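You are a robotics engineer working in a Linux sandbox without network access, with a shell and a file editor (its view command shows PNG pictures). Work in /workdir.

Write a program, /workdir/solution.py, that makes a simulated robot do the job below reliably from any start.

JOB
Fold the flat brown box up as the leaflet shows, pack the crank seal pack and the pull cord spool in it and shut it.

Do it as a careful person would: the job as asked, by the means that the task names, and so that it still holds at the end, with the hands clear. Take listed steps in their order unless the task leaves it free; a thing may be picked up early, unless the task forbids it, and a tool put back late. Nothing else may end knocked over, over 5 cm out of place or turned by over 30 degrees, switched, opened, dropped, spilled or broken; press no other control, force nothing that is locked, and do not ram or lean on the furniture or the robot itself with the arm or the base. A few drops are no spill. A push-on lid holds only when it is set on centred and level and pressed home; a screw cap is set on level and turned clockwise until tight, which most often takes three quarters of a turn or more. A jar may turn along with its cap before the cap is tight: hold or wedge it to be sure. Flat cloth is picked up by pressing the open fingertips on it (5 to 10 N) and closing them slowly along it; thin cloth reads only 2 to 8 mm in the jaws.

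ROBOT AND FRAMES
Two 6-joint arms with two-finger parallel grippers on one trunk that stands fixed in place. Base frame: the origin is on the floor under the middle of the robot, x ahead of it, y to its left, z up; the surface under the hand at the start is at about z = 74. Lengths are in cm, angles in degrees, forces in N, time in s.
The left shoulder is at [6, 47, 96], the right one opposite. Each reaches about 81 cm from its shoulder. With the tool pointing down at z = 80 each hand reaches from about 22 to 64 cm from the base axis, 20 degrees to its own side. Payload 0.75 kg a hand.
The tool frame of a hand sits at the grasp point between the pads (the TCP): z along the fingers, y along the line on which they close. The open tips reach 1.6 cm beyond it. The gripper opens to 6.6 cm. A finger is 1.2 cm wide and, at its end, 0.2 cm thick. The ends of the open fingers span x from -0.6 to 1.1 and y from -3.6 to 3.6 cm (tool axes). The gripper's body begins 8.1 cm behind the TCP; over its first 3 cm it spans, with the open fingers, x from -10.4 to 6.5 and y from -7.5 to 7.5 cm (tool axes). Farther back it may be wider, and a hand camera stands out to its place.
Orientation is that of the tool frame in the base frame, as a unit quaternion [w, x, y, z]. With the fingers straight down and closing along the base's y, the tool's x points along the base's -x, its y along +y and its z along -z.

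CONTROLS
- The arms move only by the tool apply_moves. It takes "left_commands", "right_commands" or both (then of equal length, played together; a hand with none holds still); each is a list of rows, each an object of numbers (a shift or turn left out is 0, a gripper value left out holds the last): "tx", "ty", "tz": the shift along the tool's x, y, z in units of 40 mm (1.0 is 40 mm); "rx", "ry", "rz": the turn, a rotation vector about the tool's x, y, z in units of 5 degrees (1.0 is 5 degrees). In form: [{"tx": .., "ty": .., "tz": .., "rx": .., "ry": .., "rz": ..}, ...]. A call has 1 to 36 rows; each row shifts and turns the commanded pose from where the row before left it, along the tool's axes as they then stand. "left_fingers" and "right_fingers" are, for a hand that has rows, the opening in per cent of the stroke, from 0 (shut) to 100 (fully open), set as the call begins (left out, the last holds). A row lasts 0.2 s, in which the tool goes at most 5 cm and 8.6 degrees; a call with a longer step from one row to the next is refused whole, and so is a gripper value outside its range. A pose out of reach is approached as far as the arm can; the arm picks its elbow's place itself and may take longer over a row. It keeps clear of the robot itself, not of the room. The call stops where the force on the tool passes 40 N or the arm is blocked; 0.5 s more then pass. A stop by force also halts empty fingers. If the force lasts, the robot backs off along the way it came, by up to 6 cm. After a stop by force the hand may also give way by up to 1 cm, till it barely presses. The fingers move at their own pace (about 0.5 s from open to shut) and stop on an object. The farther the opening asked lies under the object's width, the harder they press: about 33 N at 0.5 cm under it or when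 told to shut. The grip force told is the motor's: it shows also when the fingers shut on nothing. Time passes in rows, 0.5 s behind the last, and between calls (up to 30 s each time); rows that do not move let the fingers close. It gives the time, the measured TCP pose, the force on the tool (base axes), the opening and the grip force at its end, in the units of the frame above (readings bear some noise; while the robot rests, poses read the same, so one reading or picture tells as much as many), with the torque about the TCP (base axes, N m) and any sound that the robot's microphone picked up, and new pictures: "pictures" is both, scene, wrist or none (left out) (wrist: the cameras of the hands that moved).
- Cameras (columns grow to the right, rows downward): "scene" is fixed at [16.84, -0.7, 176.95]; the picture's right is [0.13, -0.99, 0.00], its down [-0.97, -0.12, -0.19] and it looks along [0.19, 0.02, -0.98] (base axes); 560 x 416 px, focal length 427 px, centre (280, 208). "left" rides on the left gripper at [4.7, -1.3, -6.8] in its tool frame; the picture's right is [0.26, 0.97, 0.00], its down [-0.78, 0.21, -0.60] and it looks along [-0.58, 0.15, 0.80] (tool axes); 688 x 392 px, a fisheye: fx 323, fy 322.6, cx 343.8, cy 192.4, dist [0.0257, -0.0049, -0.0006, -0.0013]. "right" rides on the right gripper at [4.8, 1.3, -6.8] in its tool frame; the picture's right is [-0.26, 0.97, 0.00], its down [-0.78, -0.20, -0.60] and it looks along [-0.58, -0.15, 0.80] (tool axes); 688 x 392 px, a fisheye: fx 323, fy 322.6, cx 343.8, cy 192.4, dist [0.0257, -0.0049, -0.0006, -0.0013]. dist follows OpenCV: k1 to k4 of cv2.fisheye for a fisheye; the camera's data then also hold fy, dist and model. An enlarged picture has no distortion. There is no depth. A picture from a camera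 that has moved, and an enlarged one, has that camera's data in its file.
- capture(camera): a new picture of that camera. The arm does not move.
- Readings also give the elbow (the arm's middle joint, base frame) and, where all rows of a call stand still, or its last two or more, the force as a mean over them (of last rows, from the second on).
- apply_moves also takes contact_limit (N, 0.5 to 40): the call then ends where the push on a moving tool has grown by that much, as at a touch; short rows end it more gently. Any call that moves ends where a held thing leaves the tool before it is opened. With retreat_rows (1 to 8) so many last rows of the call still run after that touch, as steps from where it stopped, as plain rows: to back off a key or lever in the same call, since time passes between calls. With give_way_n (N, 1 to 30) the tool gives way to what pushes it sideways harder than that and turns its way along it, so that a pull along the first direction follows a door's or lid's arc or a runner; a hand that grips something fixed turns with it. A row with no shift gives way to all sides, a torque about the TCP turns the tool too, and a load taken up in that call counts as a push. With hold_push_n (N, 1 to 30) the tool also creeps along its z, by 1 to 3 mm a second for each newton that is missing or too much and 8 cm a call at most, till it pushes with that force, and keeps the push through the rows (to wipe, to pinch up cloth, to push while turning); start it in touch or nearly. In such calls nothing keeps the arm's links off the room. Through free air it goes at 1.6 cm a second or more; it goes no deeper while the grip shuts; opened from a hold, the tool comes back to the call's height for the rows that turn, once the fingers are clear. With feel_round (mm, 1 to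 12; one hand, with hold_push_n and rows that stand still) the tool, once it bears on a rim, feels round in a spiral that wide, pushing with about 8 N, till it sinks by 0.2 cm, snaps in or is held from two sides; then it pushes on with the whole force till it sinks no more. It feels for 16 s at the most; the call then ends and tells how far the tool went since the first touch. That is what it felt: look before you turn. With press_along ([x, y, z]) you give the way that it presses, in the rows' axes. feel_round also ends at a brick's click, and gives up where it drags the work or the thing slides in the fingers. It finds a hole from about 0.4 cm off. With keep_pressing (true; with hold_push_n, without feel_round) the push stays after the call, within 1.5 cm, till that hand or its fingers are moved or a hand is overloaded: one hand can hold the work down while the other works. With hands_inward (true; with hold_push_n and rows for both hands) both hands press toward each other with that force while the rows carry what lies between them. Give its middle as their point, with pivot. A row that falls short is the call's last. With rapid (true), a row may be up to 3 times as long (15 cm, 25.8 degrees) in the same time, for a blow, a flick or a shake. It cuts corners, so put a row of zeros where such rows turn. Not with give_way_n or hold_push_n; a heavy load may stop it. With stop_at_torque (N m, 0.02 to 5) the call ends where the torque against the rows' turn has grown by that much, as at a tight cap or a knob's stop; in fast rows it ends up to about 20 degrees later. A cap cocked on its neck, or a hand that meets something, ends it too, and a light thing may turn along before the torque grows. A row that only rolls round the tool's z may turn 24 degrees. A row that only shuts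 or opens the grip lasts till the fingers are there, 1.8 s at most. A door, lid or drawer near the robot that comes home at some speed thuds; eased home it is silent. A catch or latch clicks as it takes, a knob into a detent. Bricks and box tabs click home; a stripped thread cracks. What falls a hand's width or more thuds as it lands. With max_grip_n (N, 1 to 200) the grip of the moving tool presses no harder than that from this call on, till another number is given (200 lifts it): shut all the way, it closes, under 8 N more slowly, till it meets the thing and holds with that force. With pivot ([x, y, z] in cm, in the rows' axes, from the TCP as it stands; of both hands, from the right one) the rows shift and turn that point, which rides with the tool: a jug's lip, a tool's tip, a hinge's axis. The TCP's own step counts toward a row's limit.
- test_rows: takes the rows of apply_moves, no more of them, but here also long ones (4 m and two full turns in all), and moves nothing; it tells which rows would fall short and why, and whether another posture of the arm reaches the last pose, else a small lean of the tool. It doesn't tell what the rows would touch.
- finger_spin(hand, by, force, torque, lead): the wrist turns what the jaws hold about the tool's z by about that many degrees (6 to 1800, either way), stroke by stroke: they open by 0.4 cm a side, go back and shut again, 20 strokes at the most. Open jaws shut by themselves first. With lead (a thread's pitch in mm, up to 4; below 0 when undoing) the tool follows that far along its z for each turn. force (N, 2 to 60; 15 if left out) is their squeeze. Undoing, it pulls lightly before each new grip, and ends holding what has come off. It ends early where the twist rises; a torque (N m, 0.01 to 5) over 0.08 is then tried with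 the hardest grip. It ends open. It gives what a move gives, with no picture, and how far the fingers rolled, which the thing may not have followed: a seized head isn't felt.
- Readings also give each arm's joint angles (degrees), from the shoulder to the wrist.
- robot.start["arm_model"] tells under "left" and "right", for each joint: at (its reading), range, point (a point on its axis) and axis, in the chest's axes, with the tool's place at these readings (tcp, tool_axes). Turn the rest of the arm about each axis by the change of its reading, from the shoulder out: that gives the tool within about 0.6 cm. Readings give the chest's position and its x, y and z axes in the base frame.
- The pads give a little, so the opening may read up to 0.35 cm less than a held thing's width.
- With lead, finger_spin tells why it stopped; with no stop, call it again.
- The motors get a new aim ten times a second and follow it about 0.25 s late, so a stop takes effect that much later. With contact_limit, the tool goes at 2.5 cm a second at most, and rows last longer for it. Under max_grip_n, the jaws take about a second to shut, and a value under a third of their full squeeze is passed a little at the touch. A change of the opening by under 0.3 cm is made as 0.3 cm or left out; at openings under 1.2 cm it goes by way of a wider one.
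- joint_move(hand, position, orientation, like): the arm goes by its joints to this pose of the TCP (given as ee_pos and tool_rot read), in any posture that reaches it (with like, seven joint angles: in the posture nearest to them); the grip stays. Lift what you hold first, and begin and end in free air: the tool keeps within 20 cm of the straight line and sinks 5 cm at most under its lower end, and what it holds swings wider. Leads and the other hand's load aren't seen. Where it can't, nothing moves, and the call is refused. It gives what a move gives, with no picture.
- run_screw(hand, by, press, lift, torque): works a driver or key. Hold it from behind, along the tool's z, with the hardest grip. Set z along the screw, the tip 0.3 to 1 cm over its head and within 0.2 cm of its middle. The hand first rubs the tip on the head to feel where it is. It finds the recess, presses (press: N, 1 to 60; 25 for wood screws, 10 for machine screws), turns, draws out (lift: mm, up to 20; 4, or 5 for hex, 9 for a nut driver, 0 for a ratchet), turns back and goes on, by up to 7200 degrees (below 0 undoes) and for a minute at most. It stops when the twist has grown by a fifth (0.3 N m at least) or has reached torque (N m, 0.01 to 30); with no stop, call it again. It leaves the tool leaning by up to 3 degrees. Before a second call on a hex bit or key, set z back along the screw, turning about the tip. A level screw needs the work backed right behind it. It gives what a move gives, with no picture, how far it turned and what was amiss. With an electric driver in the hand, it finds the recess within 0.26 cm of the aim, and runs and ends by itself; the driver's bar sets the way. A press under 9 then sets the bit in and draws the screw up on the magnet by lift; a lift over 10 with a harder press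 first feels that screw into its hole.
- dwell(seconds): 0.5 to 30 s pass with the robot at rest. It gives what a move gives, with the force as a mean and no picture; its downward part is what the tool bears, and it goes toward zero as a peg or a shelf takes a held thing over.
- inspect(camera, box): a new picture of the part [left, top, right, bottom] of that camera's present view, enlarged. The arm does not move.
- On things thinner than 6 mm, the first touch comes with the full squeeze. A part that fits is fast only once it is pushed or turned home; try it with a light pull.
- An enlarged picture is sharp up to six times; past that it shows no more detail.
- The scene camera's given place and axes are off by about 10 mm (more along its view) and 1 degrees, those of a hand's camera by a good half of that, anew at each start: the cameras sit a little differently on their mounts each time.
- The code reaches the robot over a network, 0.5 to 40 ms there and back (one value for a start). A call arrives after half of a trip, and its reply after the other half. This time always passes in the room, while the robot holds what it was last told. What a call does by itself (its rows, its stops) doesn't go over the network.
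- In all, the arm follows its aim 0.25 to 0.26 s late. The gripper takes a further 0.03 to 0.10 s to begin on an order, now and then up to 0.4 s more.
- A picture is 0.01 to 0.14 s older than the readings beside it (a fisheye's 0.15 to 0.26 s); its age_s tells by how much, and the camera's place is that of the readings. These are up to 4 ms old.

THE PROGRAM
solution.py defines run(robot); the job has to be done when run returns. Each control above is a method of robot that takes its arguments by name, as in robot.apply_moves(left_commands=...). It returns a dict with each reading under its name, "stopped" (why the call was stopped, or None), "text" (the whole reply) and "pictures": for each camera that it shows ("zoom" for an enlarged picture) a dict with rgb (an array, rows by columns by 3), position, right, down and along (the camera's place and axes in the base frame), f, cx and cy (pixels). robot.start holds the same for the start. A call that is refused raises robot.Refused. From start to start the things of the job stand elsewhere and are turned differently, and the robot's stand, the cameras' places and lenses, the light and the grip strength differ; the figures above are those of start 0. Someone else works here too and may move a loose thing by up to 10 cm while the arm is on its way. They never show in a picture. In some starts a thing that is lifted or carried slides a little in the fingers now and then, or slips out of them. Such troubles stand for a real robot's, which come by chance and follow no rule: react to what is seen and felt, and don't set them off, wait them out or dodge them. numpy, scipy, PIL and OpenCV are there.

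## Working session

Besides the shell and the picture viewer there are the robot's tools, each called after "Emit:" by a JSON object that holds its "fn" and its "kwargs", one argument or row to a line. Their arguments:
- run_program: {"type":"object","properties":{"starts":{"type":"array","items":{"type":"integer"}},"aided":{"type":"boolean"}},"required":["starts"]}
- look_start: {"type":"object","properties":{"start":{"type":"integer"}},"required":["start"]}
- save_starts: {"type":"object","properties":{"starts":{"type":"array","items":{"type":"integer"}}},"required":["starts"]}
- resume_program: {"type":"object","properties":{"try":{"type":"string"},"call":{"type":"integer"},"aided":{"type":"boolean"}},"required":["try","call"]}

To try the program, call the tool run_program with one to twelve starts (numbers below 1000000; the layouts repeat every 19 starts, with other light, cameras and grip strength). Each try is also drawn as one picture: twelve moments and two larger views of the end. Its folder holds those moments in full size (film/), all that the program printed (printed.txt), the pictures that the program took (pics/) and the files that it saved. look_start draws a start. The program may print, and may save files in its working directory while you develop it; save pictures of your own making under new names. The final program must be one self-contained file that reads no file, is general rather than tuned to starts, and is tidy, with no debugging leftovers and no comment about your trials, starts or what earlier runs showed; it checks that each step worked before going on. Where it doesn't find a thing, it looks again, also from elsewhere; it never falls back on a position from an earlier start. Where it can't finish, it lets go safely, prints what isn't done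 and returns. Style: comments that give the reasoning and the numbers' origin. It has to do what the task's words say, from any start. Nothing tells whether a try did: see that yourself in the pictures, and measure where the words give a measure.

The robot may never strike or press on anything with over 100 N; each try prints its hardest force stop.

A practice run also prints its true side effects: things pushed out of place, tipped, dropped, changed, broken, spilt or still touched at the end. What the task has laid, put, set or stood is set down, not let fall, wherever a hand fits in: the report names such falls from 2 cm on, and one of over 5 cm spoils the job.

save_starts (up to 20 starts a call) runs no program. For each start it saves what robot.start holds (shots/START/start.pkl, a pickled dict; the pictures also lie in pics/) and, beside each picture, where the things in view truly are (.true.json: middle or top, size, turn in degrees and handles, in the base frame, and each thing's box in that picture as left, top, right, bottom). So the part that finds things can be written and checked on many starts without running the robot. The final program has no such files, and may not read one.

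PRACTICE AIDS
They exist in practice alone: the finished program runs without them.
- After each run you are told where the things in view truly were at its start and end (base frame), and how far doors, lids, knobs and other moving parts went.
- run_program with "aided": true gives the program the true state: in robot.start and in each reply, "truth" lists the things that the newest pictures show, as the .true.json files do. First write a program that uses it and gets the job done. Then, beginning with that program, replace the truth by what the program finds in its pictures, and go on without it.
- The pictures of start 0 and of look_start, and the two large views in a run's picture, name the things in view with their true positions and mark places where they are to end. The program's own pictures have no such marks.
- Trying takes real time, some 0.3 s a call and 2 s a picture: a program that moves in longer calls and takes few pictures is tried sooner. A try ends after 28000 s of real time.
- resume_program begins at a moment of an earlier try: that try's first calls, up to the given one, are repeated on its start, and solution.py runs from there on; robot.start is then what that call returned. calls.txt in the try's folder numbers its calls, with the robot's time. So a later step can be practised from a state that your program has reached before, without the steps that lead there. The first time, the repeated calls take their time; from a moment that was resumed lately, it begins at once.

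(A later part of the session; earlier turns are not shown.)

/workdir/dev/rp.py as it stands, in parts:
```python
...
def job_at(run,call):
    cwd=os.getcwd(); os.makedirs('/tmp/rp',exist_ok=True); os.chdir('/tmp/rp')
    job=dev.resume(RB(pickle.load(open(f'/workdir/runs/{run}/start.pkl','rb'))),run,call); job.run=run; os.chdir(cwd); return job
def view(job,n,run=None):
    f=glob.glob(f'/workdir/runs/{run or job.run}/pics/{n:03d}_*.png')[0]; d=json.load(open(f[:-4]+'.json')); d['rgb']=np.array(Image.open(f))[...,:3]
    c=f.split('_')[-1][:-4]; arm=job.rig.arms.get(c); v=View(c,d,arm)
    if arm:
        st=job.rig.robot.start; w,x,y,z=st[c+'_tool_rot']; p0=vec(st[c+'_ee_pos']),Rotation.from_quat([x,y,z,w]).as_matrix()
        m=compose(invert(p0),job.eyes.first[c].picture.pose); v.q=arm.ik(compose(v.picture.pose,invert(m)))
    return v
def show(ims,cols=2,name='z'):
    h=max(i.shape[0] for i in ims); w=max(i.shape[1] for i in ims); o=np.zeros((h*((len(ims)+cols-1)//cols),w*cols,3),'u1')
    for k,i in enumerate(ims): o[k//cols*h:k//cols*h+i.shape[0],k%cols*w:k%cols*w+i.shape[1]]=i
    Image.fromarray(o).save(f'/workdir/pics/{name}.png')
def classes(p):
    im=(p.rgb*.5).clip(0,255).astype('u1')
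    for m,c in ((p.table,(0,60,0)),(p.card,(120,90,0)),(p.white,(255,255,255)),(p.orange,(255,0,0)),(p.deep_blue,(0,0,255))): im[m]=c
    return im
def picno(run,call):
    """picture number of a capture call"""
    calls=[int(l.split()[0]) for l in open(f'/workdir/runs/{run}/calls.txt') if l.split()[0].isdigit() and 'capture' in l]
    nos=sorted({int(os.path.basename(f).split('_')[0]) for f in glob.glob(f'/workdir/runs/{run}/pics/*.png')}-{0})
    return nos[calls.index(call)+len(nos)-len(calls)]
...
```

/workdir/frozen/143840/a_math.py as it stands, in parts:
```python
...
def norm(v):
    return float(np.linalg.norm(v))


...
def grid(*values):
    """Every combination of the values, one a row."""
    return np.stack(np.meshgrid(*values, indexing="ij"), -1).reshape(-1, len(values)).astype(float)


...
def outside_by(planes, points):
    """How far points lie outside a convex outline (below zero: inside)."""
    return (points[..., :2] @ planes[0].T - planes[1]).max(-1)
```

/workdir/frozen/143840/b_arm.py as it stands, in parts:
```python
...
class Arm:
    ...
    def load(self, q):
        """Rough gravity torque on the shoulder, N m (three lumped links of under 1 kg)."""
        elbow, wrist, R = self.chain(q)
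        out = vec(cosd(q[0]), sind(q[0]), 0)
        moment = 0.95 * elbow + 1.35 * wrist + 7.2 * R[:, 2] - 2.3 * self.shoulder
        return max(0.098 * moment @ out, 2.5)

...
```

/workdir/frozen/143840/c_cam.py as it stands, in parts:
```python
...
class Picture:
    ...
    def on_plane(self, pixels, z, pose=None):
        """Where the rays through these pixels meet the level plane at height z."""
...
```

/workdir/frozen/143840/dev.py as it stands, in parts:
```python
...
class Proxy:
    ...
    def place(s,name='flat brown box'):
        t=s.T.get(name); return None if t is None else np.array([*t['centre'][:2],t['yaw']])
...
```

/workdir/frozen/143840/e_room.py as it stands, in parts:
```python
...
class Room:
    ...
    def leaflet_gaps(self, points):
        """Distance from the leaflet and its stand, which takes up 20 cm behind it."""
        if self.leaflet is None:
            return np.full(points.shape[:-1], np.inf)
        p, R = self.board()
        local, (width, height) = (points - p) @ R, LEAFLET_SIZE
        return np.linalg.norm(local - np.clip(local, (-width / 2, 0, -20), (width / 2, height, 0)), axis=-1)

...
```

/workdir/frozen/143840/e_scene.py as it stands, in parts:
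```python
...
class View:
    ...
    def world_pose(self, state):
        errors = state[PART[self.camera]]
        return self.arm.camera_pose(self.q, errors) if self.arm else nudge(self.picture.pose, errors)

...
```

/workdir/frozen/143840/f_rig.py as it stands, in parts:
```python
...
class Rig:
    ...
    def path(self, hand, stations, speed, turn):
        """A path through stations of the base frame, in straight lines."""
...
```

```bash
cd /workdir && sed -n '/^STEP crank/,$p' runs/052_start14/log.txt | grep -v "^PLAN\|^WAY\|^SPOT\|^CARRY" | cut -c1-250 | head -75
```

```text
STEP crank seal pack call 511 t907 cpu113 {'be+': 88, 'wing+': 94, 'back': 30, 'side+': 90, 'inner': 99, 'top': 80, 'fe+': 90, 'front': 90, 'flap': 58, 'be-': 89, 'fe-': 90, 'wing-': 95, 'side-': 90}
#512 t911 n13 R[ 0.16 -1.83  8.87] e[ 0.2  -0.26 -0.04] F[-2 -1 -4] o6.6 box[ 34.9  -5.  -10. ]
SEEN #514 S s0 fit178 mis0.0 [ 34.89  -5.26 -10.27] d[-0.01 -0.26 -0.27] be+ 86.8~4.5(88.0) be- 88.0~10.1(89.3) cpu113
#515 t914 n6 L[-12.08  39.71  32.36] e[-0.05 -0.09 -0.26] F[ 0 -1 -4] o6.6
#516 t917 n10 R[ -2.49 -29.69   8.  ] e[ 0.03 -0.06  0.01] F[0 0 3] o6.6
#520 t920 n7 R[ -1.3  -26.39   2.8 ] e[-0.01  0.08 -0.01] F[1 1 3] o6.6
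#521 t922 n6 R[ -1.3  -26.39   0.45] e[ 0.02  0.11 -0.04] F[2 1 3] o6.6
#522 t924 n6 R[ -1.3  -26.39   0.45] e[-0.09  0.02 -0.08] F[1 1 6] o4.8
#523 t930 n27 R[-2.2  0.4  8. ] e[ 0.32 -0.35 -0.01] F[-3 -9  0] o4.8
SEEN #525 S s0 fit176 mis7.7 [ 34.88  -5.28 -10.26] d[-0.02 -0.28 -0.26] be+ 86.9~4.5(88.0) be- 88.8~9.0(89.3) cpu114
#526 t932 n5 R[-2.19  0.42  2.1 ] e[ 0.23 -0.11  0.11] F[1 2 2] o4.8
#527 t934 n5 R[-2.19  0.42  0.65] e[ 0.22 -0.14  0.11] F[1 1 2] o4.8
#528 t935 n3 R[-2.19  0.42  0.65] e[ 0.18 -0.17 -0.04] F[0 2 2] o6.6
#529 t938 n10 R[-2.19 -3.08  8.  ] e[ 0.26 -0.12  0.06] F[ 4  7 -2] o6.6
PACKED crank seal pack [-1.89  0.54  0.  ] 0.03119776869197124

STEP pull cord spool call 532 t939 cpu114 {'be+': 88, 'wing+': 94, 'back': 30, 'side+': 90, 'inner': 99, 'top': 80, 'fe+': 90, 'front': 90, 'flap': 58, 'be-': 89, 'fe-': 90, 'wing-': 95, 'side-': 90}
SEEN #534 S s0 fit169 mis2.9 [ 34.87  -5.3  -10.28] d[-0.03 -0.3  -0.28] be+ 86.9~4.5(88.0) be- 88.9~9.0(89.3) cpu115
#535 t944 n13 R[12.38 -5.9   8.13] e[ 0.04 -0.16  0.09] F[1 2 2] o6.6
#539 t948 n13 R[-20.   -21.25  32.52] e[ 0.2  -0.13 -0.25] F[1 5 3] o6.6
#542 t954 n19 R[17.37 -4.81 22.99] e[-0.05 -0.32 -0.15] F[-6 -7 -2] o6.6
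#546 t957 n7 R[-0.43  0.52 22.99] e[ 0.16 -0.24 -0.01] F[ -3 -11  -4] o6.6
#550 t961 n13 R[-20.   -21.25  32.52] e[ 0.11 -0.06 -0.01] F[1 5 4] o6.6
#551 t964 n8 L[-0.5  15.96 23.07] e[-0.01  0.16 -0.03] F[-11   6  -3] o6.6
#555 t967 n8 L[-12.08  39.74  32.36] e[-0.   -0.16 -0.08] F[ 5 -1  3] o6.6
#556 t971 n18 R[ 25.04 -23.69   8.  ] e[-0.28  0.08 -0.29] F[-6 -3  0] o6.6
#560 t974 n7 R[ 28.55 -23.26   2.8 ] e[-0.1   0.17 -0.12] F[2 0 2] o6.6
#561 t976 n6 R[ 28.55 -23.26   0.45] e[-0.09  0.18 -0.18] F[3 2 2] o6.6
#562 t978 n6 R[ 28.55 -23.26   0.45] e[-0.11  0.14 -0.27] F[-1  0  5] o5.0
#563 t984 n27 R[3.9 0.2 8. ] e[ 0.07 -0.07 -0.02] F[-4 -9  0] o5.0
SEEN #565 S s0 fit192 mis2.1 [ 34.87  -5.32 -10.25] d[-0.03 -0.32 -0.25] be+ 87.1~4.4(88.0) be- 89.8~8.1(89.3) cpu117
#566 t987 n5 R[3.91 0.22 2.1 ] e[0.13 0.06 0.07] F[1 1 2] o5.0
#567 t988 n5 R[3.91 0.22 0.65] e[0.12 0.08 0.07] F[0 2 1] o5.0
#568 t990 n3 R[3.91 0.22 0.65] e[ 0.01  0.06 -0.07] F[-1 -4  1] o6.6
#569 t992 n10 R[0.41 0.22 8.  ] e[0.12 0.07 0.19] F[ 4  9 -1] o6.6
PACKED pull cord spool [4.08 0.32 0.  ] 0.0

STEP shut the lid call 572 t993 cpu117 {'be+': 88, 'wing+': 94, 'back': 30, 'side+': 90, 'inner': 99, 'top': 80, 'fe+': 90, 'front': 90, 'flap': 58, 'be-': 89, 'fe-': 90, 'wing-': 95, 'side-': 90}
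#573 t996 n11 L[ 0.   35.97  4.79] e[-0.17 -0.16  0.11] F[2 0 2] o6.6
#574 t1001 n22 R[ -0. -11.   7.] e[-0.04  0.05  0.13] F[-2 -4  2] o0.0
SEEN #578 S+L+R s0 fit205 mis0.0 [ 34.88  -5.27 -10.3 ] d[-0.02 -0.27 -0.3 ] be+ 87.0~4.4(88.0) be- 89.2~8.1(89.3) cpu118
#579 t1005 n9 L[ 0.   27.13  2.94] e[-0.05 -0.08  0.09] F[-6  1  3] o6.6 R[-0.  -8.   4.3] e[ 0.01  0.09 -0.06] F[-3 -4  2] o0.0 box[ 35.   -4.7 -10. ]
#580 t1010 n21 L[ 0.  10.1  8.3] e[-0.01  0.2  -0.  ] F[-5  4  2] o6.6 be+=90 back=90 lid=4 flap=58
#581 t1014 n17 L[0.   5.78 5.97] e[-0.31  0.24 -0.43] F[-5  6  5] o6.6 lid=66
#582 t1017 n11 L[0.   5.78 5.97] e[-0.35  0.04 -0.49] F[-4  4  5] o6.6 R[-0.   -8.27 12.89] e[-0.06 -0.04 -0.06] F[-3 -4  2] o0.0
#583 t1018 n3 L[0.   5.72 6.  ] e[-0.33  0.06 -0.49] F[-3  5  4] o6.6 R[-0.   -7.68 11.79] e[-0.02  0.04  0.  ] F[-4 -4  2] o0.0
#584 t1019 n2 L[0.   5.72 6.  ] e[-0.33  0.05 -0.49] F[-3  4  5] o6.6 R[-0.   -7.18 11.01] e[-0.01  0.02  0.08] F[-3 -4  3] o0.0
#585 t1020 n2 L[0.   5.72 6.  ] e[-0.34  0.06 -0.54] F[-3  5  4] o6.6 R[-0.   -6.47 10.39] e[0.02 0.1  0.18] F[-4 -7  2] o0.0 flap=73
#586 t1021 n3 L[0.   5.72 6.  ] e[-0.09  0.36 -0.6 ] F[-4 11  7] o6.6 R[-0.   -5.44  9.96] e[ 0.42 -0.18  0.23] F[ -4 -19   9] o0.0 back=86 lid=74 flap=90
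#587 t1022 n3 L[0.   5.71 5.53] e[ 0.01  0.42 -0.24] F[-8 10 10] o6.6 R[-0.   -5.74  8.8 ] e[0.42 0.1  0.32] F[ 2 -6  3] o0.0 lid=76 flap=101
#588 t1023 n3 L[0.  5.7 5.1] e[ 0.11  0.35 -0.06] F[-5  8  9] o6.6 R[-0.   -6.05  7.63] e[0.07 0.22 0.16] F[ 1 -3  2] o0.0 flap=109
#589 t1024 n3 L[0.   5.69 4.77] e[ 0.13  0.32 -0.14] F[-4  5  9] o6.6 R[-0.   -6.47  6.69] e[0.02 0.24 0.11] F[ 1 -1  3] o0.0 wing+=93 lid=81 flap=104 wing-=94
#590 t1026 n6 L[0.   5.68 4.45] e[ 0.02  0.32 -0.4 ] F[-3  3  5] o6.6 R[ -0. -12.   9.] e[-0.04  0.23  0.13] F[ 3  3 -5] o0.0 back=88 lid=87 flap=91
#591 t1029 n9 L[0.   5.68 4.45] e[ 0.03  0.31 -0.45] F[-3  3  5] o6.6 R[-0.  -5.5  9.5] e[-0.08 -0.14 -0.08] F[ 0 -1  3] o0.0
#592 t1036 n34 L[0.   5.65 3.62] e[ 0.    0.27 -0.21] F[-6  4  9] o6.6 R[-0.   -5.5   6.05] e[-0.3  -0.3  -0.49] F[ 1 -1 10] o0.0 lid=94 flap=86
#593 t1039 n13 L[-0.   12.3  13.45] e[-0.08 -0.01 -0.1 ] F[ 6 -3 -4] o6.6
#594 t1042 n9 L[-0.   12.3  13.45] e[-0.13  0.03 -0.13] F[ 5 -2 -3] o6.6 R[-0.  -5.5 12. ] e[-0.15 -0.04 -0.05] F[-1 -1 -4] o0.0
SEEN #598 S+L+R s0 fit391 mis0.8 [35.12 -5.09 -9.99] d[-0.08 -0.19  0.01] back 88.2~0.4(88.0) lid 100.5~4.3(94.7) flap 88.0~10.8(85.2) be+ 84.9~0.6(89.5) be- 84.8~0.5(89.5) wing- 95.9~0.8(93.4) cpu119
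#599 t1047 n11 L[-12.09  39.55  32.36] e[-0.05  0.03 -0.05] F[ 5 -1  2] o6.6 inner=99
#600 t1049 n10 R[-20.32 -21.39  32.52] e[ 0.08  0.02 -0.2 ] F[ 2 -1 -4] o6.5
#601 t1056 n19 R[ 4.57 -2.87 20.82] e[-0.03 -0.07  0.1 ] F[-6 -6 -1] o6.5
SEEN #604 S+R s0 fit363 mis0.0 [35.16 -5.11 -9.99] d[-0.04 -0.21  0.01] lid 99.8~1.7(94.7) flap 85.4~4.4(85.2) be+ 84.9~0.6(89.5) be- 84.7~0.5(89.5) wing- 95.9~0.8(93.4) cpu122
RESULT shut the lid True 187.7
#605 t1062 n19 R[-20.35 -21.38  32.51] e[ 0.06 -0.09 -0.09] F[0 6 3] o6.5
END cpu122
```

```bash
cd /workdir && sed -n '/^CORNERS/,$p' src/e_find.py; cat > /tmp/t.py <<'E'
import sys; sys.path.insert(0,'/workdir/dev')
from rp import *
run='052_start14'; job=job_at(run,384)
V=view(job,picno(run,396)); p=V.picture
raw=np.array(Image.open(glob.glob(f'/workdir/runs/{run}/pics/{picno(run,396):03d}_*png')[0]))[...,:3]
show([raw,classes(p)])
E
python3 /tmp/t.py; grep -n "84\b" runs/044*/printed.txt runs/044*/log.txt 2>/dev/null | grep -i top | cut -c1-220 | head
```

```text
CORNERS = {PACK: grid((-5, 0, 5), (-2.5, 2.5), (0, 1.8)),
           SPOOL: np.array([(2.6 * cosd(a), 2.6 * sind(a), z) for a in range(0, 360, 15) for z in (0, 2)])}


def from_above(shots, value, height=0.0):
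    """value(picture) laid out on the table's map, summed over shots (picture, camera pose)."""
    points = grid(MAP_X, MAP_Y, [TABLE + height])
    total = np.zeros(len(points), np.float32)
    for picture, pose in shots:
        rays = points - pose[0]
        # Grazing rays meet the table too far from where they are thought to.
        usable = (rays @ pose[1][:, 2] > 1) & (-rays[:, 2] > 0.3 * np.linalg.norm(rays, axis=1))
        total += usable * picture.sample(np.float32(value(picture)), picture.project(points, pose), 0)
    return total.reshape(len(MAP_X), len(MAP_Y))


def map_points(mask):
    i, j = np.nonzero(mask)
    return np.c_[MAP_X[i], MAP_Y[j]]


def disc(size):
    return cv2.getStructuringElement(cv2.MORPH_ELLIPSE, (size, size))


def find_table(shots):
    """The convex outline of all the blue that was seen, leaving out specks under 2.5 cm."""
    blue = cv2.morphologyEx(np.uint8(from_above(shots, lambda p: p.table) > 0.5), cv2.MORPH_OPEN, disc(5))
    if blue.sum() * CELL ** 2 < 500:
        return None
    return outline_planes(cv2.approxPolyDP(cv2.convexHull(np.float32(map_points(blue))), 0.7, True)[:, 0])


def find_blank(shots):
    """Where the flat blank's shape fits best (x, y, yaw), or None if it fits nowhere."""
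    half = int(38 / CELL)
    seen = np.clip(from_above(shots, lambda p: 1.0 * p.card - p.table, CARD), -1, 1)
    seen = cv2.copyMakeBorder(seen, half, half, half, half, cv2.BORDER_CONSTANT, value=0)
    best = (0.3, None)
    for yaw in range(-180, 180, 3):
        shape = np.zeros((2 * half + 1,) * 2, np.uint8)
        for panel in PANELS.values():
            outline = vec(panel[3]) @ rot_z(yaw)[:2, :2].T / CELL + half
            cv2.fillPoly(shape, [np.int32(np.round(outline[:, ::-1] * 16))], 1, shift=4)
        # Card just inside the outline and table just outside it count alike, so that a plain
        # brown floor or wall scores nothing; a perfect match scores 1.
        outer, inner = cv2.dilate(shape, disc(13)) - shape, shape - 0.8 * cv2.erode(shape, disc(13))
        pattern = np.float32(inner / inner.sum() - outer / outer.sum()) / 2
        _, score, _, (j, i) = cv2.minMaxLoc(cv2.matchTemplate(seen, pattern, cv2.TM_CCORR))
        if score > best[0]:
            best = (score, vec(MAP_X[i], MAP_Y[j], yaw))
    return best[1]


def find_leaflet(shots):
    """The middle of the leaflet's lower edge and its turn, from its white margin; None if unseen."""
    def rim(grow):
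        corners = vec((-1, -1), (1, -1), (1, 1), (-1, 1)) * (LEAFLET_SIZE / 2 + grow) + (0, LEAFLET_SIZE[1] / 2)
        along = np.linspace(corners, np.roll(corners, -1, 0), 14, endpoint=False).reshape(-1, 2)
        return flat_points(along) @ LEAFLET_AXES.T

    def score(places, band):
        total = 0
        for (picture, pose), white in zip(shots, whites):
            def seen(points):
                pixels = picture.project(placed(places, points), pose)
                return picture.sample(white, pixels, 0).mean(1)
            total = total + seen(rim(-band)) - seen(rim(band))
        return total / len(shots)

    whites = [cv2.GaussianBlur(np.float32(p.white - 0.5 * p.table), (0, 0), 1.5) for p, _ in shots]
    places = grid(np.arange(30, 82, 3), np.arange(-45, 66, 3), np.arange(-60, 61, 10))
    place = places[score(places, 2.5).argmax()]
    for band in (2.5, 0.8):
        place = climb(lambda x: score(x[None], band)[0], place, (band, band, 2 * band))
    return place if score(place[None], 0.8)[0] > 0.1 else None


def find_thing(name, shots, table, floor=0.0, last=None):
    """Where the pack or the spool lies (x, y, yaw) and what share of it shows; None if unseen.

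    `last` is where it was: where part of it is hidden, it is taken to be as near there as can be.
    """
    def own(picture):
        """The thing's colour, leaving out what lies beyond the table: wood is orange too."""
        mask = (picture.deep_blue if name == PACK else picture.orange).copy()
        mask[mask] = outside_by(table, picture.on_plane(np.argwhere(mask)[:, ::-1], TABLE, dict(shots)[picture])) < -1.5
        return mask

    top = CORNERS[name][:, 2].max()
    seen = cv2.morphologyEx(np.uint8(from_above(shots, own, floor + top) > 0.5), cv2.MORPH_CLOSE, disc(5))
    count, labels, stats, _ = cv2.connectedComponentsWithStats(seen)
    # The pack's print is white and its top shines. Of the spool only the top flange is taken,
    # since the cord below it has the colour of card.
    colours = [own(p) | (name == PACK) & (p.light > 380) & (p.warmth < 0.08) for p, _ in shots]
    values = [np.where(c, 1.0, -1.0 * (p.table | p.card)) for c, (p, _) in zip(colours, shots)]
    corners = CORNERS[name][(CORNERS[name][:, 2] == top) | (name == PACK)] + (0, 0, floor)

    def cover(place):
        """For each shot, the mean value over the thing's outline, and that outline's area."""
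        found = []
        for (picture, pose), image in zip(shots, values):
            pixels = picture.project(placed(place[None], corners)[0], pose)
            mask = np.zeros(image.shape, np.uint8)
            cv2.fillConvexPoly(mask, cv2.convexHull(np.int32(np.round(pixels.clip(-1e4, 1e4) * 16))), 1, shift=4)
            area = max(cv2.contourArea(cv2.convexHull(np.float32(pixels))), 20)
            found.append((image[mask > 0].sum() / area, min(area, 3000)))
        return np.array(found).T

    def score(place):
        shares, areas = cover(place)
        turn = 0 if last is None else (place[2] - last[2] + 90) % 180 - 90
        away = 0 if last is None else min(norm(np.r_[place[:2] - last[:2], (name == PACK) * turn / 10]), 3)
        return shares @ areas / areas.sum() - 0.02 * away

    seeds = [] if last is None else [last]
    for label in 1 + np.argsort(-stats[1:, cv2.CC_STAT_AREA])[:2]:
        if stats[label, cv2.CC_STAT_AREA] * CELL ** 2 > 5:
            blob = map_points(labels == label)
            longest = np.linalg.eigh(np.cov(blob.T))[1][:, 1]
            seeds.append((*blob.mean(0), atan2d(longest[1], longest[0])))
    if count < 2 or not seeds:
        return None
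    place = max((climb(score, seed, (0.8, 0.8, 8 * (name == PACK)), 4) for seed in seeds), key=score)
    return place, cover(place)[0].max()
```

View /workdir/pics/z.png

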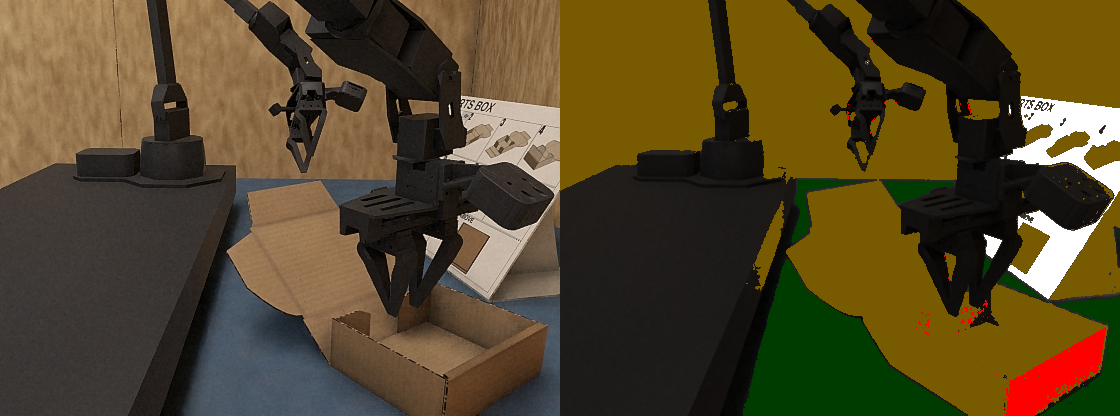

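```bash
cd /workdir && cat > /tmp/t.py <<'E'
import sys; sys.path.insert(0,'/workdir/dev')
from rp import *
def ms(p):
    R,G,B=p.rgb[...,0],p.rgb[...,1],p.rgb[...,2]
    return {'old':(R-G)/(p.light+30),'300':(R-G)/(p.light+300),'hue':(R-G)/(np.abs(G-B)+25),'d':(R-2*G+B)/(p.light+100)}
for run in sys.argv[1:]:
    cps=sorted(int(os.path.basename(f)[:-4]) for f in glob.glob(f'/workdir/runs/{run}/cp/*.pkl'))
    S={};C={}
    caps=[int(l.split()[0]) for l in open(f'/workdir/runs/{run}/calls.txt') if l.split()[0].isdigit() and 'capture' in l]
    for a,b in zip(cps,cps[1:]+[9999]):
        job=job_at(run,a); nxt=job_at(run,b) if b<9999 else job
        T=pickle.load(open(f'/workdir/runs/{run}/cp/{a}.pkl','rb'))['T'].get(SPOOL); T2=pickle.load(open(f'/workdir/runs/{run}/cp/{min(b,cps[-1])}.pkl','rb'))['T'].get(SPOOL)
        if not T or norm(vec(T['centre'])-T2['centre'])>1: continue
        for c in [c for c in caps if a<c<=b][:6]:
            v=view(job,picno(run,c)); p=v.picture; pose=v.world_pose(job.scene.state)
            H,W=p.light.shape; px=grid(np.arange(0,H,2),np.arange(0,W,2)).astype(int); g=p.on_plane(px[:,::-1],TABLE+2,pose)
            d=np.linalg.norm(g[:,:2]-T['centre'][:2],axis=1); warm=(p.warmth>.09)[tuple(px.T)]&(p.light>110)[tuple(px.T)]
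            sp=warm&(d<2.1)&(d>.9); ca=warm&(d>7)&(outside_by(job.room.table,g)<-3)&(job.room.leaflet_gaps(g)>3)&(np.linalg.norm(g[:,:2]-job.scene.place[:2],axis=1)<16)
            for k,m in ms(p).items():
                m=m[tuple(px.T)]
                if sp.sum()>max(8,.8*((d<2.1)&(d>.9)).sum()): S.setdefault(k,[]).append(np.percentile(m[sp],25))
                if ca.sum()>300: C.setdefault(k,[]).append(np.percentile(m[ca],98))
    print(run,' | '.join('%s spool %s card %s'%(k,np.round(np.percentile(S.get(k,[9]),(0,10,50)),3).tolist(),np.round(np.percentile(C[k],(50,100)),3).tolist()) for k in C),flush=True)
E
(python3 /tmp/t.py 052_start14 052_start0 052_start2 050_start1 > /tmp/a.txt 2>&1 & python3 /tmp/t.py 052_start3 052_start6 052_start10 050_start9 > /tmp/b.txt 2>&1; wait); cat /tmp/a.txt /tmp/b.txt
```

```text
052_start14 old spool [0.073, 0.087, 0.282] card [0.109, 0.157] | 300 spool [0.035, 0.047, 0.166] card [0.05, 0.069] | hue spool [0.429, 0.487, 1.406] card [0.537, 0.733] | d spool [-0.015, -0.005, 0.125] card [0.007, 0.032]
052_start0 old spool [0.07, 0.212, 0.291] card [0.083, 0.138] | 300 spool [0.038, 0.128, 0.176] card [0.046, 0.059] | hue spool [0.426, 1.198, 1.437] card [0.518, 0.562] | d spool [-0.016, 0.084, 0.131] card [-0.0, 0.013]
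052_start2 old spool [0.291, 0.295, 0.319] card [0.092, 0.133] | 300 spool [0.174, 0.183, 0.195] card [0.051, 0.054] | hue spool [1.413, 1.44, 1.47] card [0.572, 0.598] | d spool [0.124, 0.138, 0.14] card [0.005, 0.009]
050_start1 old spool [0.125, 0.156, 0.209] card [0.102, 0.144] | 300 spool [0.084, 0.102, 0.127] card [0.049, 0.059] | hue spool [1.183, 1.431, 1.579] card [0.537, 0.573] | d spool [0.058, 0.085, 0.115] card [0.001, 0.012]
052_start3 old spool [0.237, 0.251, 0.292] card [0.085, 0.138] | 300 spool [0.147, 0.155, 0.176] card [0.046, 0.057] | hue spool [1.155, 1.226, 1.441] card [0.507, 0.541] | d spool [0.087, 0.092, 0.13] card [0.0, 0.007]
052_start6 old spool [0.24, 0.263, 0.325] card [0.109, 0.153] | 300 spool [0.146, 0.158, 0.193] card [0.052, 0.065] | hue spool [1.328, 1.367, 1.403] card [0.546, 0.597] | d spool [0.114, 0.123, 0.134] card [0.002, 0.012]
052_start10 old spool [0.061, 0.261, 0.292] card [0.096, 0.136] | 300 spool [0.023, 0.154, 0.176] card [0.046, 0.06] | hue spool [0.289, 1.327, 1.479] card [0.517, 0.626] | d spool [0.004, 0.112, 0.133] card [0.0, 0.014]
050_start9 old spool [0.126, 0.168, 0.283] card [0.084, 0.142] | 300 spool [0.079, 0.108, 0.172] card [0.046, 0.061] | hue spool [1.043, 1.386, 1.509] card [0.519, 0.58] | d spool [0.051, 0.085, 0.135] card [-0.001, 0.01]
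```

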